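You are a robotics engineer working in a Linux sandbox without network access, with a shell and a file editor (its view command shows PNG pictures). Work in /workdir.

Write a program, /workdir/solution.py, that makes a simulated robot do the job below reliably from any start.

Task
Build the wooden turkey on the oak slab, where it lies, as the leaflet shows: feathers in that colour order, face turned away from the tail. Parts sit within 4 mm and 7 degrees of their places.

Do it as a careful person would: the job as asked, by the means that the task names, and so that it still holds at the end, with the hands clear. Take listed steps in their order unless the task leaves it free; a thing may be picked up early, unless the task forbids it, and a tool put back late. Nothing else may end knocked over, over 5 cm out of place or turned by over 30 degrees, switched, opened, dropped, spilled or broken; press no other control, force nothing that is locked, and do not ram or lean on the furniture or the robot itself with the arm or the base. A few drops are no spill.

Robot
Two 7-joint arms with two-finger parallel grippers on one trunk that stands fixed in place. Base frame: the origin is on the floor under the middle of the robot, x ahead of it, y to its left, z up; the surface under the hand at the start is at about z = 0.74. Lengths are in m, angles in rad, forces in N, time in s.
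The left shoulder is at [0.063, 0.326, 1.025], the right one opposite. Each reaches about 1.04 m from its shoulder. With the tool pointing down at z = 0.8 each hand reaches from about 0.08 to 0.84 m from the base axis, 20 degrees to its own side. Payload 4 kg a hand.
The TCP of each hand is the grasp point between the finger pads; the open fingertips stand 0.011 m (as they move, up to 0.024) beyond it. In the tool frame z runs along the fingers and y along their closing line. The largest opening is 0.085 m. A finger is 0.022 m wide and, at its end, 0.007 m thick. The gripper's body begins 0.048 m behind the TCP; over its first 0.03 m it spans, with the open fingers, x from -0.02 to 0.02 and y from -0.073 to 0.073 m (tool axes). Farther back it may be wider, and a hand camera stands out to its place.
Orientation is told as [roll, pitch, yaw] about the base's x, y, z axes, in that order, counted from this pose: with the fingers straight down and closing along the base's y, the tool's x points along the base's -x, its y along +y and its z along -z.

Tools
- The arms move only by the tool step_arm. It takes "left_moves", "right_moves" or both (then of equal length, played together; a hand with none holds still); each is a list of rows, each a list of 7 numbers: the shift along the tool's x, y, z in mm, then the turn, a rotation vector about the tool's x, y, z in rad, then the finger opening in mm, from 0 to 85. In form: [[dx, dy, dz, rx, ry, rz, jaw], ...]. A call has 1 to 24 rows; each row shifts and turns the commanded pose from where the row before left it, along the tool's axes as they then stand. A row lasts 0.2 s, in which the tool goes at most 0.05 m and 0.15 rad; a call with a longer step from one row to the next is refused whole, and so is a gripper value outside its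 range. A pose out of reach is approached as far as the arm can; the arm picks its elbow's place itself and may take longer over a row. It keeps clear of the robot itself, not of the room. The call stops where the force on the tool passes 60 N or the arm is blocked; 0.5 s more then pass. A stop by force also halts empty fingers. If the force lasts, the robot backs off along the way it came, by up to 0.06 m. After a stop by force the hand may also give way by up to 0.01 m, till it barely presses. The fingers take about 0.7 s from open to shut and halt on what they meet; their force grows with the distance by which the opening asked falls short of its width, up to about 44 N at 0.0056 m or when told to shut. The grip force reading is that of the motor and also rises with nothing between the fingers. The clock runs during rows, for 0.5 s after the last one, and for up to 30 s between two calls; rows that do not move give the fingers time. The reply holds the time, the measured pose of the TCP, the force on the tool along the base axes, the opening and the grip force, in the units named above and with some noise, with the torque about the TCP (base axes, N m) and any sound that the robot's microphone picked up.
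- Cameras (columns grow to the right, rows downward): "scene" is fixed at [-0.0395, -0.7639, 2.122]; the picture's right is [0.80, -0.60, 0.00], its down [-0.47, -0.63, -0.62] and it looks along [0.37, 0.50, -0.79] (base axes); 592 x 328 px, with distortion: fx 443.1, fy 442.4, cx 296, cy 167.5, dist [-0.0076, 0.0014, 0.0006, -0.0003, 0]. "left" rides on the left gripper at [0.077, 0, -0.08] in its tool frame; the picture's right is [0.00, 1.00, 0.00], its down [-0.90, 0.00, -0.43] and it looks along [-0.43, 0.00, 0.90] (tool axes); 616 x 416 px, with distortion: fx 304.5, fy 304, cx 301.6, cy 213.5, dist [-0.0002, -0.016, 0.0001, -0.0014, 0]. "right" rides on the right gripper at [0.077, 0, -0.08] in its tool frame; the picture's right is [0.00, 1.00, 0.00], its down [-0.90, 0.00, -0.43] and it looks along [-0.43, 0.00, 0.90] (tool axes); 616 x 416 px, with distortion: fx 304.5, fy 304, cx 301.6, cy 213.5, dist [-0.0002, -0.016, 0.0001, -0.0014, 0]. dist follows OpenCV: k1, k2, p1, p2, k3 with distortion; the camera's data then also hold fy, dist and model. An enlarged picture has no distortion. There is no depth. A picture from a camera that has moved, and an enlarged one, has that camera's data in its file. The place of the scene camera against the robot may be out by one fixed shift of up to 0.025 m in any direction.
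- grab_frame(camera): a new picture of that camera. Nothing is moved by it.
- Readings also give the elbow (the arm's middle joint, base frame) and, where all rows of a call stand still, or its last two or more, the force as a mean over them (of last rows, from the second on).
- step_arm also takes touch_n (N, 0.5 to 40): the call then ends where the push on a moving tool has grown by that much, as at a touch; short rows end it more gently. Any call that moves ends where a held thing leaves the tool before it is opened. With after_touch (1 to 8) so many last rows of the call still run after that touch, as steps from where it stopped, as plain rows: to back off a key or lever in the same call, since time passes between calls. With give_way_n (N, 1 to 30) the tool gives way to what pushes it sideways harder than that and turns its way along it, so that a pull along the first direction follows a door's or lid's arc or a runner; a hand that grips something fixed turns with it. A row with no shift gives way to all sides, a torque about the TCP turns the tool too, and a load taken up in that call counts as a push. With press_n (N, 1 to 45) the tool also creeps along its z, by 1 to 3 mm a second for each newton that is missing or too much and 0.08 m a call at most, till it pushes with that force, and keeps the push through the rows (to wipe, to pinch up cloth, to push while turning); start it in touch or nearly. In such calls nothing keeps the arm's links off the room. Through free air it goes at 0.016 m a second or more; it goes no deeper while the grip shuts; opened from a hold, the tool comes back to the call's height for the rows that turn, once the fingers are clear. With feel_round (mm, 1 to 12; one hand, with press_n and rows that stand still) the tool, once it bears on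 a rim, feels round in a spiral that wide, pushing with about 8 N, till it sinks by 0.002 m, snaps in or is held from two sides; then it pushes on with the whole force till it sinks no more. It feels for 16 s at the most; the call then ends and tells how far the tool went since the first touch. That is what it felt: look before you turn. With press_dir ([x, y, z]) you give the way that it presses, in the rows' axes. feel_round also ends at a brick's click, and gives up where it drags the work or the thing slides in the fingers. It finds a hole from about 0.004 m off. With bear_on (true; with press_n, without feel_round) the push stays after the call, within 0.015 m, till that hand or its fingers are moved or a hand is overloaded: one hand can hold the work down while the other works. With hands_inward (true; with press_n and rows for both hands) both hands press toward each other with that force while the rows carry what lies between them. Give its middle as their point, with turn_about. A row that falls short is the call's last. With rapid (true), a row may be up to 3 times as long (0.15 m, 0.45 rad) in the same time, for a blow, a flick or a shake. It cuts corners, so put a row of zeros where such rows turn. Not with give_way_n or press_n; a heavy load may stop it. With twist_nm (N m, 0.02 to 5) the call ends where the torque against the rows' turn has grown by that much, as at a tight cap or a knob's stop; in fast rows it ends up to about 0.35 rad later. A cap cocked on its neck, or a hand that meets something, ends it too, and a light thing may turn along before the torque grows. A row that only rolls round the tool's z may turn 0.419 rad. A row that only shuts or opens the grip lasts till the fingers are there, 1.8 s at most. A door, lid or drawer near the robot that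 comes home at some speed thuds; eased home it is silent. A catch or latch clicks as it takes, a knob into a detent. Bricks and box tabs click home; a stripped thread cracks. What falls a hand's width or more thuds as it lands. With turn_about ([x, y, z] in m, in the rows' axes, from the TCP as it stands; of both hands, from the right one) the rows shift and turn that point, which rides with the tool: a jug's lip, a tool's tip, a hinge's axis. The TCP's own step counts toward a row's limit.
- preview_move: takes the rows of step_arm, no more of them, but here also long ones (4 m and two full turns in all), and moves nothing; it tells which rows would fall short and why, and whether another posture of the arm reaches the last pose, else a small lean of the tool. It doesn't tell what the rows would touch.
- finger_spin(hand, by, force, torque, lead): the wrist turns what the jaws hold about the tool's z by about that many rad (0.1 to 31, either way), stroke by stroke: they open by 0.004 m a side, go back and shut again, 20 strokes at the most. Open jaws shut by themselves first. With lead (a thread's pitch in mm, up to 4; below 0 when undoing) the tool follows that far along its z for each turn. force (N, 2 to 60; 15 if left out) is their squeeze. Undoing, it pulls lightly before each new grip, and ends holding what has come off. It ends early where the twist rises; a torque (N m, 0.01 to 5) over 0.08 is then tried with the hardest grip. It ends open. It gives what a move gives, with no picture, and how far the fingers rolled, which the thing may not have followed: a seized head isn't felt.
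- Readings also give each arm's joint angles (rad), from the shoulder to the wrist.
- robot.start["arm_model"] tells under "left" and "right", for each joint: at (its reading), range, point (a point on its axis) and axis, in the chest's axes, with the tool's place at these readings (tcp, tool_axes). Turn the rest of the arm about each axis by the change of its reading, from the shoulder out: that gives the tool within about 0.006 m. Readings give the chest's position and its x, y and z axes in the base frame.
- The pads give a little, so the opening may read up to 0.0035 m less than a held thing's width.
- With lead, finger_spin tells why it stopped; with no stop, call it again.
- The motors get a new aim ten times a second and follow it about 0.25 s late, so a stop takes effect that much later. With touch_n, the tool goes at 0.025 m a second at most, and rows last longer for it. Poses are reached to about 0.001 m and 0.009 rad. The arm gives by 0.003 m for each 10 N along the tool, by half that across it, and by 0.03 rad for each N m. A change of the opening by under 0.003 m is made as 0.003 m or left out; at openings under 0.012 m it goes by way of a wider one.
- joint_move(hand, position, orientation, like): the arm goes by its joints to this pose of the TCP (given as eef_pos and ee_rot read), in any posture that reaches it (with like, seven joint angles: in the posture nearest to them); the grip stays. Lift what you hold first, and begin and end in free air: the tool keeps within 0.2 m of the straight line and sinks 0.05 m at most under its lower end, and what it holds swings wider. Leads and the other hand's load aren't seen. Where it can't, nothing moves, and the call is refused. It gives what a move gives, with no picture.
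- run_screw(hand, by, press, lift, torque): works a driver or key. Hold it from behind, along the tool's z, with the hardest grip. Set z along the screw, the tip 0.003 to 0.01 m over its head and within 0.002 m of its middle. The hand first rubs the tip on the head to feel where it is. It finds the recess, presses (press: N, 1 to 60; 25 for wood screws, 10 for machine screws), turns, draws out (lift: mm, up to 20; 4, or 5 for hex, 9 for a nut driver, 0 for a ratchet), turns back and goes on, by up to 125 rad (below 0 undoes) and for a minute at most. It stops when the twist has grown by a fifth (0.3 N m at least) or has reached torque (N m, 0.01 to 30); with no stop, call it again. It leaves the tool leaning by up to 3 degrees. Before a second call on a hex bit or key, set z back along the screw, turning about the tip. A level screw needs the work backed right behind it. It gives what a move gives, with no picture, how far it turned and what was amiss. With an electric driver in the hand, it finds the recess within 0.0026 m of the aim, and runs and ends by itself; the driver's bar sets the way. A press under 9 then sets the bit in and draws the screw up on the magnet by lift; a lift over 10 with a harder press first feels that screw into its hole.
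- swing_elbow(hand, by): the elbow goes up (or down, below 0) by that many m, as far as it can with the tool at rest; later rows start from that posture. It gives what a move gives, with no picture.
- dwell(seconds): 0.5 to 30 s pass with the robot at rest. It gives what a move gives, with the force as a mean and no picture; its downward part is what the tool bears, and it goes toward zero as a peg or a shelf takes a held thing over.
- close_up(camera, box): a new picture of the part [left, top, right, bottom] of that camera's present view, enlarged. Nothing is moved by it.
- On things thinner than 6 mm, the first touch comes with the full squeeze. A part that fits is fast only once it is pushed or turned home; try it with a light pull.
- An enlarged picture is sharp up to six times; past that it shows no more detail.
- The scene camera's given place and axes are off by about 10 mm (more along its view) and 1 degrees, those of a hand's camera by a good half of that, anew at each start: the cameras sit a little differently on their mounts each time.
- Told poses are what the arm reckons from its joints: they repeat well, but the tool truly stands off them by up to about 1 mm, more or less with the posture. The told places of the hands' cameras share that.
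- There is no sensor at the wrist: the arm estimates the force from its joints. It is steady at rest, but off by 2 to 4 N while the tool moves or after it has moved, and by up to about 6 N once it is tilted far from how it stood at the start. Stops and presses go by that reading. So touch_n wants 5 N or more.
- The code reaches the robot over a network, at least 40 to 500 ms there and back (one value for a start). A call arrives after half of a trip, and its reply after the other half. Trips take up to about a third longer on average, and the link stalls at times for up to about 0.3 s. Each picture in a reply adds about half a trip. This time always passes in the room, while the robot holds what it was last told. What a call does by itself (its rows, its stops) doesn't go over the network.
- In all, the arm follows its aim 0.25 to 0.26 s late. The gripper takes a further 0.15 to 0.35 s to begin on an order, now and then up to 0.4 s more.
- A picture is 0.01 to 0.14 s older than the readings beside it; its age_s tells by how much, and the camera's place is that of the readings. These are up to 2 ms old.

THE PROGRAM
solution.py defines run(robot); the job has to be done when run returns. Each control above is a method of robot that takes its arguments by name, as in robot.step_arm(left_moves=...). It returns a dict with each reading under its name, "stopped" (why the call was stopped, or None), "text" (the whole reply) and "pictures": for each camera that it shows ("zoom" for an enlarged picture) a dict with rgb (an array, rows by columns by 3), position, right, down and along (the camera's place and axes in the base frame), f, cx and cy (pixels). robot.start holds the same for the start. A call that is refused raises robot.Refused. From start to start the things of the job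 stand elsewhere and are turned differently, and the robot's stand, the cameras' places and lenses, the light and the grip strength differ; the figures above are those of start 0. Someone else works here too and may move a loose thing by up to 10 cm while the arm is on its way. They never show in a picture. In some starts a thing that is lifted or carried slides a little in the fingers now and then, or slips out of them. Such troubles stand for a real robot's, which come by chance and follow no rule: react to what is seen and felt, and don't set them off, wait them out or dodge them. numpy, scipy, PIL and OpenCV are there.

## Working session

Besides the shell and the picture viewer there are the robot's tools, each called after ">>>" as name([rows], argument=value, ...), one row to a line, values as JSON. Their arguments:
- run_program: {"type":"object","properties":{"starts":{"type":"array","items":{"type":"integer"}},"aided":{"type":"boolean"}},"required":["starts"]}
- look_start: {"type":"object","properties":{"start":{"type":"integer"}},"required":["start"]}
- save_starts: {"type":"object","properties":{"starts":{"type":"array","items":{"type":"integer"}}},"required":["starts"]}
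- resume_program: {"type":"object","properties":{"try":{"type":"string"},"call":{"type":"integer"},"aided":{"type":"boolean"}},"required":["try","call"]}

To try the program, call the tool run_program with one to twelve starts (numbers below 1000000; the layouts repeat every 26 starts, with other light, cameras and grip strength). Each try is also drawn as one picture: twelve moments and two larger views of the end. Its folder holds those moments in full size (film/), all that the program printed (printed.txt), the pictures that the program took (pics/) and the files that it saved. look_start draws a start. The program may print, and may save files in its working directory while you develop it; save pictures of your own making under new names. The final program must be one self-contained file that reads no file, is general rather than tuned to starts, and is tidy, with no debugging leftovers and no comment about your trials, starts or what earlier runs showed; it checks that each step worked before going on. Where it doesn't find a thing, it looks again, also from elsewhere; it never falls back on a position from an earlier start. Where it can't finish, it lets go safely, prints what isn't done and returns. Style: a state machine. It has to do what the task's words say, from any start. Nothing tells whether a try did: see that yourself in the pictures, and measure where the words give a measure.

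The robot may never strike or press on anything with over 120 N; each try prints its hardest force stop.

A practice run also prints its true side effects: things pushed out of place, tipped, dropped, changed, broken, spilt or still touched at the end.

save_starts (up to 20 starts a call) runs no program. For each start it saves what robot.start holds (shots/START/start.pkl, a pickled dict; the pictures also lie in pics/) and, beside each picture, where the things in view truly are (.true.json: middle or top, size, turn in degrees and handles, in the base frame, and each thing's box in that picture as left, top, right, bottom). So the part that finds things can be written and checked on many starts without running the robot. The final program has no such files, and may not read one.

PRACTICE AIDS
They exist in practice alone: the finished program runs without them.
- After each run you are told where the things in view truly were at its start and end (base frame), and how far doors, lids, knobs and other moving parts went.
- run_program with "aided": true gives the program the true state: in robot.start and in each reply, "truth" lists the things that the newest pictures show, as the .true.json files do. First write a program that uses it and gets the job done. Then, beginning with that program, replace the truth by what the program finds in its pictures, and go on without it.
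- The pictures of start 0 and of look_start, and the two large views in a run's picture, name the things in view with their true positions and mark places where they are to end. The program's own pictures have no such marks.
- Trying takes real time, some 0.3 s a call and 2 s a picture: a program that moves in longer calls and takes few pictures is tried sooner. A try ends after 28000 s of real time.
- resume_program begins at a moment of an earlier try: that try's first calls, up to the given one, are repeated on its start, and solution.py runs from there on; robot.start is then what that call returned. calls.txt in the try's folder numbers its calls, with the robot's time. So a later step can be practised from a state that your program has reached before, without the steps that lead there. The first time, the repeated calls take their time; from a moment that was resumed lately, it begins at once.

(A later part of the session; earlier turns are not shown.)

```bash
cd /workdir; cat src/20_kit.py src/30_vision.py
```

```text
# ---------------------------------------------------------------- the gripper and the kit
# Sizes are in mm. A part's origin is the tip of its tenon (or the mouth of its hole), with z
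# along its length and x across its thickness. The board's origin lies under the slab's middle.

WIDEST = 85


def fingertip(opening):
    """How far the fingertips stand beyond the TCP."""
    return np.sqrt(57.15 ** 2 - (opening / 2 - 4.9) ** 2) - 32


class Hand:
    """The gripper's shape at one opening, and points on it with the room that each should keep."""

    def __init__(self, opening):
        half, tip = opening / 2, fingertip(opening)
        out, back = np.interp(opening, (5, 36, 85), (64, 68, 71)), np.interp(opening, (5, 36, 85), (65, 73, 90))
        pad = [(half, tip), (half + 6.5, tip), (half + 6.5, tip - 37.5), (half, tip - 37.5)]
        backing = [(half + 6, tip - 6), (half + 11, tip - 6), (half + 13, tip - 12), (half + 13, tip - 40),
                   (half + 6, tip - 40)]
        knuckle = [(half + 2, tip - 38), (half + 13, tip - 37), (half + 28, tip - 43), (half + 33, tip - 52),
                   (half + 2, tip - 52)]
        outer = [(half + 14, tip - 44), (half + 26, tip - 46), (out - 2, 8 - back), (out, -back - 6), (30, -104),
                 (20, -90)]
        inner = np.vstack([ring(6.5, count=8) + joint for joint in ((12.7, -76.5), (half + 7.8, tip - 44.5))])

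        def pair(width, outline):
            return [prism(width, [(side * y, z) for y, z in outline]) for side in (-1, 1)]

        front = pair(22, pad) + pair(16, backing)
        middle = pair(28, knuckle) + pair(29, outer) + pair(39, inner) + [plate(40, [(22, -48), (43, -80), (38, -100)])]
        rear = [turned([(38, -90), (38, -170), (46, -180), (46, -355)], count=12), box((-56, -30), 34, (-122, -83)),
                box((62, 101), 28, (-117, -80)), box((35, 82), 92, (-174, -128)), box((35, 82), 20, (-135, -105))]
        self.jaws, self.shape = Shape(front + middle), Shape(front + middle + rear)
        skins = [Shape(solids).skin for solids in (front, middle, rear)]
        self.front, self.rear = np.vstack(skins[:2]), skins[2]
        self.margins = np.repeat([0, 1.5 * MM], [len(skin) for skin in skins[:2]])


@lru_cache(maxsize=None)
def hand_at(opening):
    return Hand(opening)


def hand(opening):
    return hand_at(min(int(round(opening)), WIDEST))


@dataclass(eq=False)
class Grasp:
    tool: np.ndarray
    width: float
    cost: float


def grasps_round(closing, point, width, depths, cost=0.0, lean=0, angles=range(-165, 181, 15)):
    """Grasps from all round a closing line through point, the fingertips going depths beyond it."""
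    above = pose(np.column_stack([np.cross(EZ, closing), closing, -EZ]))
    last = shift(z=-16) @ spin(EX, lean) @ shift(z=16 - fingertip(width))
    return [Grasp(shift(*point) @ spin(closing, angle) @ above @ shift(z=depth) @ last,
                  width, cost + abs(angle) / 90 + 2 * i)
            for angle in angles for i, depth in enumerate(depths)]


def on_rim(turn):
    """A grasp just over the middle of the body's disc, which is wider than the hand opens; turn is round its axis."""
    about = shift(z=53) @ spin(EX, turn) @ shift(z=-53)
    return Grasp(about @ grasps_round(EY, (-7, 0, 61), 84, (0,), angles=[0])[0].tool, 84, 2 + abs(turn) / 45)


FLIP = spin(EZ, [0, 180])
ALL_ROUND = spin(EZ, np.arange(0, 360, 15))


@dataclass(eq=False)
class Kind:
    """What is known of one sort of part.

    travel is how deep it goes into its host, and turns are the turns that leave it the same.
    """
    shape: Shape
    travel: float
    turns: np.ndarray
    all_grasps: list

    @cached_property
    def grasps(self):
        """The grasps in which only the pads touch the part."""
        part = [Thing(self.shape, np.eye(4))]
        return [g for g in self.all_grasps
                if distance(apply(g.tool, hand(g.width + 4).front), part, 5 * MM).min() > 0.1 * MM]

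    def alike(self, where, to):
        """Of the poses that leave a part just as it is at where, the one that is turned most like to."""
        turn = (inv(where) @ to)[:3, :3]
        step = 360 / len(self.turns) if len(self.turns) < 3 else 0.01
        angle = np.arctan2(turn[1, 0] - turn[0, 1], turn[0, 0] + turn[1, 1]) / DEG
        return where @ spin(EZ, step * np.round(angle / step))

    def lying(self, ups):
        """The distinct turns of the part in which one of the given directions in it points up."""
        kept = np.zeros((0, 3))
        for up in ups:
            if not (kept @ (self.turns[:, :3, :3] @ up).T > np.cos(13 * DEG)).any():
                kept = np.vstack([kept, up])
        return (spin(EZ, np.arange(0, 360, 12))[:, None] @ inv(facing(kept))).reshape(-1, 4, 4)

    @cached_property
    def resting(self):
        return self.lying([EZ, *self.shape.rests])

    @cached_property
    def leaning(self):
        return self.lying(all_ways(110))


def slot(centre, radius, degrees, length):
    """The frame of the mouth of a slot in the rim of a disc."""
    return shift(z=centre) @ spin(EX, -degrees) @ shift(z=np.sqrt(radius ** 2 - length ** 2 / 4))


def vein(start, end):
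    return on_faces(6, [(-0.8, start), (-0.8, end), (0.8, end), (0.8, start)])


TAIL_MORTISE, BODY_MORTISE, SLAB_PEG = shift(40, 0, 32), shift(-22, 0, 32), shift(-28, -74, 46)
FEATHER_SLOTS = [slot(56.7, 60, 20 * i, 10.8) for i in range(-3, 4)]
WING_SLOTS = [slot(53, 43, side * 65, 10.8) for side in (-1, 1)]
HEAD_SLOT, HEAD_PEG = slot(53, 43, 0, 16.8), shift(z=85.6)

TAIL = Kind(
    Shape([plate(20, arc(60, 56.7, 90, 18) + [(45, 17)]), box(14, 60, (0, 17))],
          [mouth(s, 6.8, 10.8) for s in FEATHER_SLOTS]),
    17, FLIP,
    [g for lean in (0, -2, 2, -4, 4) for g in grasps_round(EX, (0, 0, 56.7), 20, (-28,), 2 * abs(lean), lean)]
    + grasps_round(EY, (0, 0, 3), 60, (8,), 4))
FEATHER = Kind(
    Shape([plate(6, [(5, 36), (10.3, 50), (13.9, 60), (16.1, 68), (17.5, 75), (18, 82), (17.5, 89), (15.4, 96),
                     (12.1, 102), (8.3, 107), (0, 112)]), box(6, 10, (0, 36))], vein(29, 100)),
    19, FLIP,
    grasps_round(EX, (0, 0, 82), 6, (16, 4)) + grasps_round(EX, (0, 0, 48), 6, (10,), 1.5)
    + grasps_round(EX, (0, 0, 95), 6, (8,), 4) + grasps_round(EY, (0, 0, 82), 36, (12, 1.5), 3)
    + grasps_round(EY, (0, 0, 16), 10, (1.5,), 4))
WING = Kind(
    Shape([plate(6, [(5, 22), (10.5, 27), (14.2, 32), (16.7, 38), (17.8, 44), (17.8, 50), (16.8, 56), (14.9, 62),
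                     (12.3, 68), (8.8, 74), (4.2, 79), (0, 82)]), box(6, 10, (0, 22))], vein(29, 69)),
    18.5, FLIP,
    grasps_round(EX, (0, 0, 52), 6, (14, 3)) + grasps_round(EX, (0, 0, 66), 6, (6,), 5)
    + grasps_round(EX, (0, 0, 24), 6, (9,), 1.5) + grasps_round(EY, (0, 0, 47), 36, (12, 1.5), 3)
    + grasps_round(EY, (0, 0, 9), 10, (1.5,), 4))
BODY = Kind(
    Shape([plate(36, arc(43, 53, 146.85, 24)), box(20, 26, (0, 17))],
          [mouth(HEAD_SLOT, 6.8, 16.8)] + [mouth(s, 6.8, 10.8) for s in WING_SLOTS]
          + on_faces(36, ring(23.7) + (0, 46.2))),
    17, FLIP,
    grasps_round(EX, (0, 0, 53), 36, (-4, -18)) + grasps_round(EY, (0, 0, 4), 26, (9,), 3)
    + [on_rim(turn) for turn in range(-45, 46, 15)])
HEAD = Kind(
    Shape([plate(16, arc(20.6, 55.4, 150, 15)[3:]), plate(16, [(9, 20), (10.4, 37.6), (10.4, 40)]), box(6, 16, (0, 20)),
           turned([(4, 73.3), (4, 84.6), (3, 85.6)], count=16),
           Solid([(-8, -6, 55.2), (-8, 6, 55.2), (-8, 0, 46.5), (-21.5, 0, 49)]),
           turned([(1.5, 28), (4.1, 33), (1.3, 49)], (-10.9, -5.4), 10)],
          [([(-8, y + side * 8, z + 61.4) for y, z in ring(5, count=12)], -EX) for side in (-1, 1)]),
    18.5, FLIP[:1],
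    [Grasp(turn @ g.tool, g.width, g.cost) for turn in FLIP for g in
     grasps_round(EX, (0, 0, 65), 16, (8,)) + grasps_round(EY, (0, 0, 55.4), 41, (11, 5), 1.5)
     + grasps_round(EY, (0, 0, 22), 20, (8, 2), 3)
     + grasps_round(EX, (0, 0, 8), 6, (7,), 3)])
HAT = Kind(
    Shape([turned([(21, 0), (21, 3.8)], count=32), turned([(14.3, 3.8), (12.4, 27.5)], count=32)]),
    12, ALL_ROUND, grasps_round(EY, (0, 0, 18), 28, (10, 6)))
PUMPKIN = Kind(
    Shape([turned([(12.6, 0), (17.7, 5), (19.7, 15), (16.8, 25), (14.8, 28)]),
           turned([(3.4, 28), (3, 40)], count=12)]),
    13.4, ALL_ROUND, grasps_round(EY, (0, 0, 16), 40, (10, 5)))

# The blocks on the board: middle and size. Parts stand in them at the given places.
BLOCKS = [(-50, -310, 28, 50, 16), (-50, -190, 50, 70, 18), (55, -267.5, 28, 115, 16), (160, -260, 40, 120, 18),
          (-55, 230, 28, 160, 16), (65, 260, 28, 220, 16)]
TAIL_RACK = shift(160, -260, 1)
WING_RACK = [shift(55, -300), shift(55, -235)]
FEATHER_RACK = [shift(-55, y) for y in (170, 230, 290)] + [shift(65, y) for y in (170, 230, 290, 350)]
BOARD = Shape([box((-105, 195), 760, (-8, 0))]
              + [box((x - a / 2, x + a / 2), (y - b / 2, y + b / 2), (0, h)) for x, y, a, b, h in BLOCKS],
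              [mouth(shift(-50, -310, 16), 6.8, 16.8), mouth(shift(-50, -190, 18), 20.8, 26.8)], 4)
STOPPERS = Shape([turned([(12, 0), (12, 16)], at, 8) for at in product((-63, 63), (-84, 84))])
SLAB = Shape([Solid([(x, y, z) for x, y in ring(85, 115, 48) for z in (0, 32)]),
              turned([(4, 32), (4, 45), (3, 46)], SLAB_PEG[:2, 3] / MM, 16)],
             [mouth(TAIL_MORTISE, 14.8, 60.8), mouth(BODY_MORTISE, 20.8, 26.8)], 2)
BOARD_AND_SLAB = Shape(BOARD.solids + SLAB.solids, BOARD.marks + SLAB.marks, 4)
LEAFLET = Shape([box((0, 0.5), 427, 304)],
                [([(0, -203, z), (0, 203, z)], -EX) for z in (120, 31.5, -56.5, -144)]
                + [([(0, y, 120), (0, y, -56.5 if abs(y) == 101.5 else -144)], -EX)
                   for y in (-203, -101.5, 0, 101.5, 203)], 6)
PRINTED_FEATHERS = np.array([(0, -79.4, 70.4), (0, -72.3, 79.7), (0, -62.9, 86.3), (0, -51.9, 89.6), (0, -41.5, 88.5),
                             (0, -32.7, 84.7), (0, -24.4, 76.4)]) * MM
LEAFLET_PLACE = shift(310, -10, 124) @ spin(EY, 30)
LEAFLET_STAND = Shape([Solid([(x, y, z) for y in (-216, 216) for x, z in ((-3, -153), (-3, 155), (140, -70))])])
ROOM = Shape([box((-1000, 600), 3000, (-300, -8)), box((430, 800), 3000, (-8, 1200)),
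              box((230, 430), 3000, (500, 1200)), box((-1000, 430), (775, 1200), (-8, 1200))])
CLUTTER = Shape([box((-400, 430), sides, (-8, 95)) for sides in ((-1500, -460), (460, 1500))])
LOW_SPACE = Shape([box(2400, 3000, (-600, 120))])
TRUNK = Shape([box((-300, 80), 240, (700, 1900))])
TABLE_TOP, BOARD_THICKNESS = 0.74, 8 * MM

# Colours as (log red/green, log green/blue, log brightness), less those of the blue board.
COLOURS = {"red": (1.12, 0.34, -0.49), "orange": (0.79, 0.92, -0.3), "yellow": (0.43, 1.27, -0.05),
           "green": (-0.05, 0.82, -0.48), "tail": (0.56, 0.71, -0.12), "body": (0.54, 0.45, -0.22),
           "wing": (0.62, 0.58, -0.61), "head": (0.52, 0.66, 0.05), "hat": (0.23, 0.14, -1.13),
           "pumpkin": (0.8, 1.1, 0.06)}
FEATHER_COLOURS = ("red", "red", "orange", "orange", "yellow", "yellow", "green")
TABLE_COLOUR, PAPER_COLOUR = (0.36, 0.46, 0.32), (0.22, 0.27, 0.3)


# ---------------------------------------------------------------- fitting models to pictures

EDGE_CONTRAST = 0.025
GOOD_FIT = 0.86


class View:
    """One picture. The camera's true pose is the told one, corrected by its mount's error."""

    def __init__(self, picture, told, mount, blockers=(), blue=0.0):
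        self.rgb = np.asarray(picture["rgb"])
        self.image = cv2.GaussianBlur(np.log(self.rgb.astype(np.float32) + 20), (0, 0), 0.8)
        self.focal = np.array([picture["f"], picture.get("fy", picture["f"])])
        self.middle = np.array([picture["cx"], picture["cy"]]) - 0.5
        self.lens = picture.get("dist")
        self.told, self.mount, self.blockers, self.blue = told, mount, list(blockers), blue

    @property
    def camera(self):
        return self.told.pose @ self.mount.pose

    def project(self, points):
        local = apply(inv(self.camera), points)
        flat = local[..., :2] / np.maximum(local[..., 2:], 1e-3)
        if self.lens is not None:
            k1, k2, p1, p2 = self.lens[:4]
            x, y = np.clip(flat[..., 0], -1.1, 1.1), np.clip(flat[..., 1], -0.8, 0.8)
            r = x * x + y * y
            grow = k1 * r + k2 * r * r
            flat = flat + np.stack([x * grow + 2 * p1 * x * y + p2 * (r + 2 * x * x),
                                    y * grow + 2 * p2 * x * y + p1 * (r + 2 * y * y)], -1)
        return flat * self.focal + self.middle

    @cached_property
    def colours(self):
        """For each pixel: log red/green, log green/blue and log brightness, less those of the blue board."""
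        rgb = cv2.GaussianBlur(self.rgb.astype(np.float32), (0, 0), 1.0) + 8
        ratios = np.dstack([rgb[..., 0] / rgb[..., 1], rgb[..., 1] / rgb[..., 2], rgb.mean(2)])
        return np.log(ratios) - np.float32(self.blue)

    def colours_at(self, points):
        pixels = np.round(self.project(points)).astype(int)
        return self.colours[pixels[..., 1], pixels[..., 0]]

    def inside(self, pixels, border=2):
        return ((pixels > border) & (pixels < np.array(self.rgb.shape[1::-1]) - 1 - border)).all(-1)

    def shows(self, points, things):
        """Which of the points lie in the picture and are hidden neither by the things nor by the robot."""
        out = self.inside(self.project(points), 4)
        out[out] = ~hidden(self.camera[:3, 3], points[out], [*things, *self.blockers])
        return out

    def explained(self, things, printed):
        """The pixels that show the robot, one of the printed things, or an edge of one of the things."""
        mask = np.zeros(self.rgb.shape[:2], np.uint8)
        for thing in [*printed, *self.blockers]:
            for solid in thing.shape.solids:
                corners = apply(thing.pose, solid.corners)
                corners = corners[apply(inv(self.camera), corners)[:, 2] > 0.02]
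                if len(corners) > 2:
                    cv2.fillConvexPoly(mask, cv2.convexHull(np.round(self.project(corners)).astype(np.int32)), 1)
        for thing in things:
            points, ways = self.outline(thing, things)
            ends = points[:, None] + ways[:, None] * thing.shape.spacing * np.array([[-0.6], [0.6]])
            cv2.polylines(mask, np.round(self.project(ends)).astype(np.int32), False, 1, 2)
        return mask

    def tint(self, points, things):
        """The middle colour of those of the points that the picture shows, or None."""
        points = points[self.shows(points, things)]
        return np.median(self.colours_at(points), axis=0) if len(points) > 8 else None

    def outline(self, thing, others=()):
        """Points on the edges of a thing that this picture shows, and the edges' directions."""
        rows = thing.shape.outline(apply(inv(thing.pose), self.camera[:3, 3]))
        points, ways = apply(thing.pose, rows[:, :3]), rows[:, 3:6] @ thing.pose[:3, :3].T
        keep = self.shows(points, [other for other in dict.fromkeys(others) if other is not thing])
        return points[keep], ways[keep]


def sample(image, pixels):
    pixels = pixels.astype(np.float32)
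    return cv2.remap(image, pixels[..., 0], pixels[..., 1], cv2.INTER_LINEAR, borderMode=cv2.BORDER_REPLICATE)


class Matches:
    """For each point of a thing's outline, the picture's edges that lie across from it."""

    def __init__(self, view, thing, points, ways, reach):
        self.view, self.thing, self.points, self.ways = view, thing, points, ways
        camera = view.camera
        self.pixels = view.project(points)
        along = unit(view.project(points + 0.1 * MM * ways) - self.pixels)
        self.across = along[:, ::-1] * (1, -1)
        local = apply(inv(camera), points)
        self.scale = view.focal[0] / local[:, 2]
        slope = np.c_[self.across, -(self.across * local[:, :2]).sum(1) / local[:, 2]]
        self.slope = (slope * self.scale[:, None]) @ camera[:3, :3].T
        width = int(np.clip(reach * np.median(self.scale), 3, 70)) + 2
        steps = np.arange(-width, width + 1)
        lines = self.pixels[:, None] + steps[:, None] * self.across[:, None]
        profile = sum(sample(view.image, lines + side * along[:, None]) for side in (-1.5, 0, 1.5)) / 3
        change = np.linalg.norm(profile[:, 2:] - profile[:, :-2], axis=2) / 2
        left, mid, right = change[:, :-2], change[:, 1:-1], change[:, 2:]
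        peak = (mid >= left) & (mid > right)
        place = steps[2:-2] + 0.5 * (left - right) / np.minimum(left - 2 * mid + right, -1e-9) * peak
        strength = peak * mid ** 3 / (mid ** 3 + EDGE_CONTRAST ** 3)
        order = np.argsort(-strength * (1 + mid) * np.exp(-(place / width) ** 2), axis=1)[:, :6]
        self.place = np.take_along_axis(place, order, 1)
        self.strength = np.take_along_axis(strength, order, 1)

    def jacobian(self, frame_pose):
        turn = frame_pose[:3, :3]
        return np.hstack([self.slope @ turn, np.cross(self.points - frame_pose[:3, 3], self.slope) @ turn])

    def pull(self, moved, blur):
        """How far each point is drawn toward edges near it (pixels), and how firmly (0 to 1)."""
        width = np.maximum(blur * self.scale, 0.7)[:, None]
        off = self.place - moved[..., None]
        weight = self.strength * np.exp(-0.5 * (off / width) ** 2)
        total = weight.sum(-1)
        return (weight * off).sum(-1) / (total + 1e-9), total / (total + 0.15), weight.max(-1)


def match(views, things, others, reach):
    out = []
    for view, thing in product(views, things):
        points, ways = view.outline(thing, [*things, *others])
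        if len(points) > 5:
            out.append(Matches(view, thing, points, ways, reach))
    return out


def refine(views, things, others=(), blurs=(2.0, 1.2, 0.7, 0.4, 0.25, 0.25)):
    """Moves every doubtful frame so that the things' edges fall on those in the pictures.

    blurs (mm) says, round by round, how far off an edge may be.
    """
    frames = [*things, *(v.told for v in views), *(v.mount for v in views)]
    frames = [f for f in dict.fromkeys(frames) if f.covariance is not None]
    slot = {f: slice(6 * i, 6 * i + 6) for i, f in enumerate(frames)}
    stiffness = block_diag(*(np.linalg.inv(f.covariance) for f in frames))
    for blur in np.array(blurs) * MM:
        found = match(views, things, others, 3 * blur)
        jacobians = []
        for m in found:
            rows = np.zeros((len(m.points), len(stiffness)))
            for frame, where, sign in ((m.thing, m.thing.pose, 1), (m.view.told, m.view.told.pose, -1),
                                       (m.view.mount, m.view.camera, -1)):
                if frame in slot:
                    rows[:, slot[frame]] = sign * m.jacobian(where)
            jacobians.append(rows)
        offset = np.concatenate([log6(inv(f.guess) @ f.pose) for f in frames])
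        step = np.zeros(len(stiffness))
        for _ in range(4):
            normal, force = stiffness, -stiffness @ (offset + step)
            for m, rows in zip(found, jacobians):
                off, firm, _ = m.pull(rows @ step, blur)
                weight = firm / (1.0 + (np.maximum(0.3 * MM, blur) * m.scale) ** 2)
                normal = normal + rows.T @ (rows * weight[:, None])
                force = force + rows.T @ (weight * off)
            step += np.linalg.solve(normal, force)
        for f in frames:
            f.pose = f.pose @ exp6(step[slot[f]])


def support(views, thing, others=(), blur=0.4):
    """The share of a thing's outline that the pictures bear out, and the number of points tried."""
    found = match(views, [thing], others, 3 * blur * MM)
    if not found:
        return 0.0, 0
    hits = np.concatenate([m.pull(np.zeros(len(m.points)), blur * MM)[2] for m in found])
    return float(hits.mean()), len(hits)


def fit(views, things, others, reaches=(1.2, 3, 5), guesses=(), odds=0.0):
    """Refines with ever wider searches for edges (mm), then from other guesses at the first thing's pose.

    Keeps the best result, where a guess has to win by the odds, and gives the share of each thing's
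    outline that it bears out.
    """
    frames = [*things, *(view.told for view in views)]
    start, best = [frame.pose for frame in frames], (-np.inf, None)
    for reach, first, handicap in chain(((r, start[0], 0) for r in reaches), ((3, g, odds) for g in guesses)):
        things[0].put(first, things[0].covariance)
        refine(views, things, others, np.geomspace(reach, 0.3, 4 + int(reach)))
        shares, counts = np.array([support([view], thing, [*things, *others], 0.5)
                                   for view, thing in product(views, things)]).T
        merit = (shares - 0.45) @ np.sqrt(counts) - handicap
        if merit > best[0]:
            best = (merit + 0.2, [frame.pose for frame in frames])
        for frame, where in zip(frames, start):
            frame.pose = where
        if (shares[counts > 25] > GOOD_FIT).all():
            break
    for frame, where in zip(frames, best[1]):
        frame.pose = where
    return [support(views, thing, [*things, *others], 0.5)[0] for thing in things]
```

```bash
cd /workdir; cat src/50_world.py
```

```text
# ---------------------------------------------------------------- the world and the planner

FAR = 20 * MM
ROUTE_MARGIN = 18 * MM
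HOLD_SLACK = 1.2 * MM
STANDOFF = 55
APPROACH = 38
HAND_OVER_COST = 25
AWKWARD = 20
STEEP = grid(range(0, 180, 15), (-40, -22, -10, 0, 10, 22, 40), (-28, -14, 0, 14, 28))
SLANTED = grid(range(5, 180, 10), (-64, -54, -44, -32, -18, 0, 18, 32, 44, 54, 64), range(-40, 41, 10))
DETOURS = grid((0, -90), (0, 60, 140, 220), (0, 70))[1:]
MEETING_PLACES = [(0.41, 0.0, 0.92), (0.44, 0.0, 0.99)]
MEETING_TURNS = pose(Rotation.random(900, random_state=1).as_matrix())


class Trouble(Exception):
    """A step could not be done as planned."""


class OutOfSight(Trouble):
    """No camera can be brought to see a place."""


class Part(Thing):
    """A part of the turkey. Its seat is its finished pose in the axes of its host."""

    def __init__(self, name, kind, colour, host, entry):
        super().__init__(kind.shape, np.eye(4))
        self.name, self.kind, self.colour, self.host = name, kind, colour, host
        self.seat = entry @ shift(z=-kind.travel)
        self.known = self.seated = False

    @property
    def goal(self):
        return self.host.pose @ self.seat

    def misfit(self):
        """How far the part's foot is from its finished place, and by what angle the part is turned from it."""
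        foot = shift(z=self.kind.travel / 2)
        return gap(self.kind.alike(self.pose, self.goal) @ foot, self.goal @ foot)

    def judge(self, known):
        """Notes whether the part has been seen and, if so, whether it sits in its place."""
        off, tilt = self.misfit()
        self.known, self.seated = known, known and off < 3.5 * MM and tilt < 6.5 * DEG
        if self.seated:
            self.pose = self.kind.alike(self.pose, self.goal)


def parts_in_order(slab, colours):
    """The parts in the order of the leaflet's steps."""
    tail, body = Part("tail", TAIL, "tail", slab, TAIL_MORTISE), Part("body", BODY, "body", slab, BODY_MORTISE)
    head = Part("head", HEAD, "head", body, HEAD_SLOT)
    return [tail, *(Part(f"{c} feather", FEATHER, c, tail, s) for c, s in zip(colours, FEATHER_SLOTS)), body,
            Part("pumpkin", PUMPKIN, "pumpkin", slab, SLAB_PEG),
            *(Part("wing", WING, "wing", body, s) for s in WING_SLOTS), head, Part("hat", HAT, "hat", head, HEAD_PEG)]


@dataclass
class Way:
    """One use of a grasp: the tool's poses on a short straight path, and the postures there."""
    arm: Arm
    grasp: Grasp
    path: np.ndarray
    joints: np.ndarray
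    opening: float
    cost: float

    def swept(self):
        """The arm as it stands at each pose of the path."""
        return [thing for joints, tool in zip(self.joints, self.path)
                for thing in self.arm.things(joints, tool, self.opening)]


@dataclass
class Meeting:
    """A hand-over: the giver's way in and out, and the taker's."""
    give: Way
    take: Way


def tightness(room):
    """The cost of having so little room."""
    return np.where(room < 1 * MM, np.inf, 12 * np.maximum(1 - room / (8 * MM), 0) ** 2)


def backed(tools, *distances):
    """For each tool pose, the poses at the given distances (mm) behind it."""
    return tools[..., None, :, :] @ np.array([shift(z=-d) for d in distances])


def hand_room(tools, opening, things, bulky=()):
    """How near a hand comes to the things; the bulky ones count only for its rear."""
    model = hand(opening)
    front = distance(apply(tools, model.front), things, FAR + 2 * MM) - model.margins
    rear = distance(apply(tools, model.rear), [*things, *bulky], FAR + 6 * MM) - 6 * MM
    return np.minimum(np.minimum(front.min(-1), rear.min(-1)), FAR)


def link_room(arm, joints, things):
    """How near an arm's two long links come to the things at each of the postures."""
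    points, share = arm.chain.forward(joints)[1], np.linspace(0, 1, 7)[:, None]
    links = np.hstack([points[:, [i]] * (1 - share) + points[:, [i + 2]] * share for i in (1, 3)])
    return distance(links, things, 0.2).min(1) - LINK_RADIUS - 15 * MM


def takers(held, grasps, turns):
    """The grasps, each in all its turns, that a second hand can come to while one holds the part.

    Gives for each the turned grasp, the grasp itself and the cost of its tightness.
    """
    out, giver, approach = [], [Thing(hand(held.width).shape, held.tool)], held.tool[:3, 2]
    for width in {grasp.width for grasp in grasps}:
        options = [(turn @ grasp.tool, grasp) for grasp in grasps if grasp.width == width
                   for turn in thin_out(turns, 8) if approach @ (turn @ grasp.tool)[:3, 2] < 0.3]
        if options:
            rooms = hand_room(backed(np.array([tool for tool, _ in options]), 0, 20), width + 20, giver).min(1)
            out += [(Grasp(tool, width, grasp.cost), grasp, tightness(room - 3 * MM) + 2 * approach @ tool[:3, 2])
                    for (tool, grasp), room in zip(options, rooms) if room > 4 * MM]
    return out


def lets_go(held, taken):
    """Whether the giving hand can open and back off from the taking one."""
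    taker = [Thing(hand(taken.width).shape, taken.tool)]
    return hand_room(backed(held.tool, 0, 20), held.width + 14, taker).min() > 4 * MM


def pinches(part, things, arms, angles):
    """Grasps across a part's length, from the given yaws, tilts and leans, with the pads at opposite places."""
    points, found = apply(part.pose, part.shape.fine_skin) - part.centre, {}
    turns = spin(EZ, angles[:, 0]) @ pose(TOOL_DOWN) @ spin(EY, angles[:, 1]) @ spin(EX, angles[:, 2])
    turns = pose(at=part.centre) @ turns
    useful = np.abs(turns[:, :3, 1] @ part.pose[:3, 2]) < 0.42
    tools = backed(turns[useful, None] @ FLIP, 25)[:, :, 0]
    reached = np.any([np.isfinite(arm.chain.solve(tools)[1]).any(-1) for arm in arms], axis=0)
    useful[useful] = (reached & (hand_room(tools, 20, things) > -4 * MM)).any(1)
    for (yaw, tilt, _), turn in zip(angles[useful], turns[useful]):
        local = np.float32(points @ turn[:3, :3] / MM)
        x, y, z = local.T
        places = grid(np.arange(x.min(), x.max(), 5), np.arange(z.min() + 4, min(z.max(), z.min() + 36), 2))
        aside, beyond = np.abs(x - np.float32(places[:, :1])), z - np.float32(places[:, 1:])
        sure, maybe = (aside < 9) & (beyond < -2), (aside < 13) & (beyond < 2)
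        ends, touches, wedge, slight = [], [], 0, 0
        for side in (-1, 1):
            heights = np.where(sure, side * y, -99)
            top = heights.max(1)
            wedge = wedge + np.where(maybe, side * y, -99).max(1) - top
            touching = np.float32(heights > top[:, None] - 0.7)
            touches.append(touching @ local[:, ::2] / touching.sum(1, keepdims=True))
            ends.append(side * top)
            slight = slight + 8 / touching.sum(1)
        width, middle = ends[1] - ends[0], (ends[0] + ends[1]) / 2
        skew = np.arctan2(np.linalg.norm(touches[0] - touches[1], axis=1), width) / DEG
        depth = places[:, 1] - np.maximum(touches[0], touches[1])[:, 1]
        cost = 3 + (skew / 7) ** 2 + wedge + slight + 0.4 * np.maximum(8 - depth, 0) + np.abs(places[:, 0]) / 25
        good = np.nonzero((width > 5) & (width < WIDEST - 10) & (skew < 22) & (wedge < 2.2))[0]
        if not len(good):
            continue
        tips = np.c_[places[good, 0], middle[good], places[good, 1]][:, None] + grid((-11, 0, 11), [0], [0])
        tips = np.hstack([tips + np.outer(side * (width[good] / 2 + out), EY)[:, None]
                          for side in (-1, 1) for out in (0, 6, 13)])
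        for i, total in zip(good, cost[good] + tightness(distance(apply(turn, tips * MM), things, FAR).min(1))):
            tool = inv(part.pose) @ turn @ shift(places[i, 0], middle[i], places[i, 1] - fingertip(width[i]))
            key = (yaw // 30, tilt, round(places[i, 0] / 10))
            if total < found.get(key, (np.inf,))[0]:
                found[key] = (total, tool, round(width[i]), cost[i])
    best = sorted(found.values(), key=lambda item: item[0])[:80]
    return [Grasp(tool @ roll, width, cost) for _, tool, width, cost in best for roll in FLIP]


def detours(arm, ends, tools, dice):
    """Sets of postures by which a route may go round things.

    First come those that the arm has lately been in and those over and behind the ends, then any near by.
    """
    vias = [arm.trail]
    for end, tool in zip(ends, tools):
        moved = np.array([shift(x, 0, z) @ tool @ shift(z=-back) for x, z, back in DETOURS])
        joints, cost = arm.chain.follow(moved[:, None], end)
        vias.append(joints[np.isfinite(cost), 0])
    yield np.vstack(vias)
    for scatter in (0.2, 0.45, 0.3, 0.6):
        shares = np.clip(dice.uniform(-0.3, 1.3, (30, 1)), 0, 1)
        joints = ends[0] + shares * (ends[1] - ends[0]) + dice.normal(0, scatter, (30, 7)) * (1, 1, 0, 1, 1, 1, 1)
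        yield np.clip(joints, arm.chain.limits[:, 0] + JOINT_SPARE, arm.chain.limits[:, 1] - JOINT_SPARE)


def lift_of(part):
    """The shift that takes a part clear: along its length if it stands or is in its place, else straight up."""
    axis = part.pose[:3, 2]
    stands = axis[2] > 0.96 or part.misfit()[0] < 25 * MM
    return pose(at=(axis if stands else EZ) * (part.kind.travel + 25) * MM)


class World:
    """Where everything is thought to be, and how the arms can move among it."""

    def __init__(self, start):
        self.left, self.right = self.arms = Arm(start, "left"), Arm(start, "right")
        self.left.other, self.right.other = self.right, self.left
        self.board = self.slab = self.leaflet = None
        self.parts = []
        self.mishaps, self.shunned, self.dice = [], [], np.random.default_rng(0)

    def start_afresh(self):
        """Forgets the viewpoints and postures that have given trouble."""
        self.shunned.clear()
        for arm in self.arms:
            arm.chain.dead_ends.clear()

    def stand(self):
        return Thing(LEAFLET_STAND, self.leaflet.pose)

    def things(self, *without):
        if self.board is None:
            return [Thing(TRUNK, np.eye(4)), Thing(ROOM, pose(at=(0.6, -0.08, TABLE_TOP + 0.2)))]
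        fixed = [Thing(TRUNK, np.eye(4)), Thing(ROOM, self.board.pose), Thing(STOPPERS, self.board.pose),
                 self.stand(), self.board, self.slab]
        return [t for t in fixed + [p for p in self.parts if p.known] if t not in without]

    def seen(self, *without):
        """The things whose edges show in pictures."""
        return [t for t in [self.board, self.slab, Thing(STOPPERS, self.board.pose)]
                + [p for p in self.parts if p.known] if t not in without]

    def ground(self, points):
        """The points of the table, the board or the slab that lie under the given ones."""
        out = points.copy()
        out[:, 2] = self.board.pose[2, 3] - BOARD_THICKNESS
        for thing in (self.board, self.slab):
            top = thing.shape.solids[0]
            over = top.heights(apply(inv(thing.pose), points) * (1, 1, 0) + top.centre * EZ).max(1) < 0
            out[over, 2] = thing.pose[2, 3] + top.high[2]
        return out

    def settle(self, part):
        """Sets a loose part that seems to be nearly on the ground exactly on it."""
        corners = apply(part.pose, part.shape.corners)
        afloat = (corners - self.ground(corners))[:, 2].min()
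        if abs(afloat) < 4 * MM:
            part.pose = pose(at=-afloat * EZ) @ part.pose

    def clutter(self):
        return [] if self.board is None else [Thing(CLUTTER, self.board.pose)]

    def rooms(self, arm, joints, things, tools, opening):
        """How near an arm's hand, its long links and its load each come to the things, at each of the postures."""
        out = [hand_room(tools, opening, things), link_room(arm, joints, things)]
        if arm.load:
            out.append(distance(apply(tools @ arm.hold, arm.load.shape.skin), things, FAR).min(1))
        return np.array(out)

    def room(self, arm, joints, things, tools, opening=None):
        """How near an arm and its load come to the things or the clutter at each of the postures."""
        opening = opening or arm.opening
        return np.minimum(self.rooms(arm, joints, things, tools, opening).min(0),
                          hand_room(tools, opening, [], self.clutter()))

    def unsure(self):
        """The space in which parts that have not been found may be standing."""
        found = self.board is None or (self.parts and all(part.known for part in self.parts))
        return [] if found else [Thing(LOW_SPACE, self.board.pose)]

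    def obstacles(self, arm):
        return self.things(arm.load) + arm.other.things()

    def route(self, arm, goal, tool, margin=ROUTE_MARGIN):
        """Postures that lead to the goal posture by straight joint moves, or None."""
        (trunk, *things), ends = self.things(arm.load), np.array([arm.joints, goal])

        def rooms(joints):
            tools = arm.chain.forward(joints)[0]
            groups = (things, 0), (arm.other.things(), 0), ([trunk], ROUTE_MARGIN), (self.unsure(), 0)
            apart = [self.rooms(arm, joints, group, tools, arm.opening) + slack for group, slack in groups if group]
            return tools[:, :3, 3], np.vstack([*apart, hand_room(tools, arm.opening, [], self.clutter())])

        end_places, end_rooms = rooms(ends)
        if (end_rooms[:, 1] < np.minimum(end_rooms[:, 0], 0))[:6 if arm.load else 4].any():
            return None

        def clear(joints):
            """Whether the postures keep their distance; near the ends they may be as close as these are."""
            places, room = rooms(joints)
            wanted = (end_rooms[:, None] + 0.25 * np.linalg.norm(places[:, None] - end_places, axis=2)).min(2)
            return (room >= np.minimum(wanted, margin) - 1.5 * MM).all(0)

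        @lru_cache(maxsize=None)
        def free(a, b):
            joints = np.linspace(stops[a], stops[b], int(np.abs(stops[a] - stops[b]).max() / 0.035) + 2)
            return all(clear(joints[i::4]).all() for i in (1, 3, 2, 0) if i < len(joints))

        stops = ends
        if free(0, 1):
            return [goal]
        for more in detours(arm, ends, (arm.pose, tool), self.dice):
            stops = np.vstack([stops, more[clear(more)]]) if len(more) else stops
            times = travel_time(stops[:, None], stops) + 0.3
            for _ in range(400):
                before = dijkstra(times, indices=0, return_predecessors=True)[1]
                if before[1] < 0:
                    break
                path = [1]
                while path[0]:
                    path.insert(0, before[path[0]])
                blocked = next((leg for leg in zip(path, path[1:]) if not free(*sorted(leg))), None)
                if blocked is None:
                    return list(stops[path[1:]])
                times[blocked] = times[blocked[::-1]] = 0
        return None

    def viewpoints(self, arm, groups, prefer, ranges=(0.25, 0.34), lowest=20, keep_clear=(), screens=()):
        """Tool poses and postures, best first, from which an arm's camera sees each group of points.

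        prefer gives a further cost from the tool poses, the lines of sight and the shares seen; screens
        are things that will come into the view later.
        """
        target = np.mean([points.mean(0) for points in groups], 0)
        sights = np.array([(spin(EZ, heading) @ spin(EY, dip))[:3, 0] for dip in range(lowest, 86, 13)
                           for heading in np.arange(0, 360, 18 / np.cos(dip * DEG))])
        eyes = np.vstack([target - reach * sights for reach in ranges])
        rolls = spin(EZ, np.arange(0, 360, 40)) @ spin(EX, -8) @ inv(arm.lens @ arm.mount.pose)
        tools = ((pose(at=eyes) @ facing(target - eyes))[:, None] @ rolls).reshape(-1, 4, 4)
        joints, cost = arm.chain.follow(tools[:, None], arm.joints)
        eye = np.repeat(np.arange(len(eyes)), len(rolls))
        seen = apply(inv(arm.camera), target)
        if abs(seen[0]) < 0.6 * seen[2] and -0.45 * seen[2] < seen[1] < 0.1 * seen[2] < 0.1 * (max(ranges) + 0.1):
            eyes, eye = np.vstack([eyes, arm.camera[:3, 3]]), np.r_[eye, len(eyes)]
            tools, joints, cost = np.r_[tools, [arm.pose]], np.r_[joints, [[arm.joints]]], np.r_[cost, -2.5]
        keep = np.isfinite(cost)
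        if not keep.any():
            return
        tools, joints, cost = tools[keep], joints[keep, 0], cost[keep]
        used, eye = np.unique(eye[keep], return_inverse=True)
        things = self.obstacles(arm)
        share = np.min([1 - hidden(eyes[used, None], thin_out(points, 40), [*things, *screens]).mean(1)
                        for points in groups], 0)
        share = (share / max(share.max(), 0.25))[eye]
        crossed = (arm.other.pose[1, 3] - tools[:, 1, 3]) * arm.sign + 0.05
        cost = cost + 40 * np.maximum(crossed, 0) + prefer(tools, unit(target - eyes[used])[eye], share)
        for place in self.shunned:
            cost += 10 * (np.linalg.norm(eyes[used] - place, axis=1) < 0.09)[eye]
        order = [i for i in np.argsort(cost) if share[i] > 0.2]
        for first in range(0, len(order), 12):
            batch = order[first:first + 12]
            for i, room in zip(batch, self.room(arm, joints[batch], [*things, *keep_clear, *self.unsure()],
                                                tools[batch])):
                if room >= 18 * MM:
                    yield tools[i], joints[i], cost[i]

    def wariness(self, part, grasp):
        """The cost of a grasp's being like those that have failed on this part."""
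        return sum(6 + grasp.cost for other, failed in self.mishaps
                   if other is part and (np.array(gap(failed.tool, grasp.tool)) < (10 * MM, 25 * DEG)).all())

    def ways(self, arm, part, where, grasps, outward, gaps, placing):
        """The ways, best first, in which an arm can take a part from a pose or put it there.

        A path runs from the standoff behind the grasp, by the grasp, to where the part is clear. A hold that has
        already been taken and measured needs less room to spare than one that is only planned.
        """
        things, ways = self.things(part), []
        options = [(grasp, where @ turn @ grasp.tool) for grasp in grasps
                   for turn in part.kind.turns[:None if placing or grasp in part.kind.grasps else 2]]
        options = [(grasp, tool) for grasp, tool in options if tool[2, 2] < 0.2]
        if not options:
            return ways
        paths = np.array([[tool @ shift(z=-STANDOFF), tool, outward @ tool] for _, tool in options])
        joints, cost = arm.chain.follow(paths[:, ::-1] if placing else paths, arm.joints)
        joints = joints[:, ::-1] if placing else joints
        cost = cost + [grasp.cost + self.wariness(part, grasp) for grasp, _ in options]
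        cost += tightness(link_room(arm, joints.reshape(-1, 7), things).reshape(-1, 3).min(1))
        widths = np.array([grasp.width for grasp, _ in options])
        slack = HOLD_SLACK * np.array([arm.load is part and grasp not in part.kind.grasps for grasp, _ in options])

        def least_room(rows, tools, opening):
            return hand_room(tools, opening, things, self.clutter()).min(1) + slack[rows]

        for width in set(widths[np.isfinite(cost)]):
            rows = np.nonzero(np.isfinite(cost) & (widths == width))[0]
            shut = least_room(rows, paths[rows, 1:2], width)
            rows, shut = rows[shut > 1 * MM], shut[shut > 1 * MM]
            if not len(rows):
                continue
            carried = np.stack([between(np.eye(4), outward, share) @ paths[rows, 1] for share in (0.3, 0.6, 1)], 1)
            shut = np.minimum(shut, least_room(rows, carried, width))
            sweep = backed(paths[rows, 1], 0, 18, 36, STANDOFF)
            rooms = [np.minimum(shut, least_room(rows, sweep, width + extra)) for extra in gaps]
            extra_cost = np.array([tightness(room) + 1.5 * i for i, room in enumerate(rooms)])
            ways += [Way(arm, options[row][0], paths[row], joints[row], width + gaps[best], cost[row] + added)
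                     for row, best, added in zip(rows, extra_cost.argmin(0), extra_cost.min(0)) if np.isfinite(added)]
        return sorted(ways, key=lambda way: way.cost)

    def picks(self, part):
        """The ways, best first, in which either arm can take a part from where it is."""
        def ways(grasps):
            return [way for arm in self.arms
                    for way in self.ways(arm, part, part.pose, grasps, lift_of(part), (24, 12, 7), False)]

        things = self.things(part)
        found = ways(part.kind.grasps + (pinches(part, things, self.arms, STEEP) if part.pose[2, 2] < 0.96 else []))
        if min((way.cost for way in found), default=np.inf) > AWKWARD:
            found += ways(pinches(part, things, self.arms, SLANTED))
        return sorted(found, key=lambda way: way.cost)

    def placings(self, arm, part, grasps):
        outward = pose(at=part.goal[:3, 2] * (part.kind.travel + APPROACH) * MM)
        return self.ways(arm, part, part.goal, grasps, outward, (14,), True)

    def meeting(self, part, hold, taken, then):
        """The best place for a hand-over, or None; then is the posture that the taker has to go on to."""
        giver, taker, grasp, things = hold.arm, hold.arm.other, hold.grasp, self.things(part)
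        middle, opening = pose(at=-(grasp.tool[:3, 3] + taken.tool[:3, 3]) / 2), taken.width + 20
        places = np.concatenate([pose(at=at) @ MEETING_TURNS @ middle for at in MEETING_PLACES])
        gives, takes = backed(places @ grasp.tool, 0, STANDOFF), backed(places @ taken.tool, STANDOFF, 0)
        give_joints, give_cost = giver.chain.follow(gives, hold.joints[-1])
        take_joints, take_cost = taker.chain.follow(takes, taker.joints)
        cost = give_cost + take_cost + (0 if then is None else travel_time(take_joints[:, 1], then))
        for i in np.argsort(cost)[:min(80, np.isfinite(cost).sum())]:
            links = giver.things(give_joints[i, 0], gives[i, 0], grasp.width)[1:]
            if min(hand_room(gives[i], grasp.width, things, self.clutter()).min(),
                   link_room(giver, give_joints[i], things).min(),
                   self.room(taker, take_joints[i], things + links, takes[i], opening).min()) > 15 * MM:
                return Meeting(Way(giver, grasp, gives[i], give_joints[i], grasp.width + 14, give_cost[i]),
                               Way(taker, taken, takes[i], take_joints[i], opening, take_cost[i]))
        return None

    def hand_overs(self, part, holds, ends):
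        """Hand-overs, best first: to a grasp that can seat the part, then to one that leads to such a grasp."""
        kind, options = part.kind, []
        for hold in holds:
            last = ends[hold.arm.other]
            options += [(hold.cost + cost + last[grasp][0].cost + self.wariness(part, taken), hold, taken,
                         last[grasp][0].joints[2]) for taken, grasp, cost in takers(hold.grasp, last, kind.turns)]
        yield from sorted(options, key=lambda option: option[0])[:60]
        options = [(hold.cost + cost + grasp.cost + self.wariness(part, taken) + 2 * HAND_OVER_COST, hold, taken, None)
                   for hold in holds for taken, grasp, cost in takers(hold.grasp, kind.grasps, kind.turns)]
        for cost, hold, taken, then in sorted(options, key=lambda option: option[0])[:400]:
            if any(tight < 6 and lets_go(taken, last) for last, _, tight in takers(taken, ends[hold.arm], kind.turns)):
                yield cost, hold, taken, then

    def plan(self, part, holds):
        """The cheapest way on from one of the holds: (hold, placing) or (hold, meeting)."""
        ends, direct, unlike_holds = {arm: {} for arm in self.arms}, (np.inf, None, None), {}
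        for arm in self.arms:
            own = [hold for hold in holds if hold.arm is arm]
            for way in self.placings(arm, part, list(dict.fromkeys([hold.grasp for hold in own] + part.kind.grasps))):
                way.cost -= travel_time(arm.joints, way.joints[2])
                for hold in (hold for hold in own if hold.grasp is way.grasp):
                    cost = hold.cost + way.cost + travel_time(hold.joints[-1], way.joints[2])
                    direct = (cost, hold, way) if cost < direct[0] else direct
                if way.grasp in part.kind.grasps:
                    ends[arm].setdefault(way.grasp, []).append(way)
        for hold in holds:
            place = np.round(np.r_[hold.grasp.tool[:3, 3] / (15 * MM), hold.grasp.tool[:3, 2] * 1.5])
            unlike_holds.setdefault((hold.arm, *place), hold)
        if holds and direct[0] > holds[0].cost + HAND_OVER_COST:
            for cost, hold, taken, then in self.hand_overs(part, list(unlike_holds.values())[:16], ends):
                if cost + HAND_OVER_COST > direct[0]:
                    break
                meeting = lets_go(hold.grasp, taken) and self.meeting(part, hold, taken, then)
                if meeting:
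                    return hold, meeting
        if not direct[1]:
            raise Trouble(f"no way to bring the {part.name} to its place")
        return direct[1:]
```

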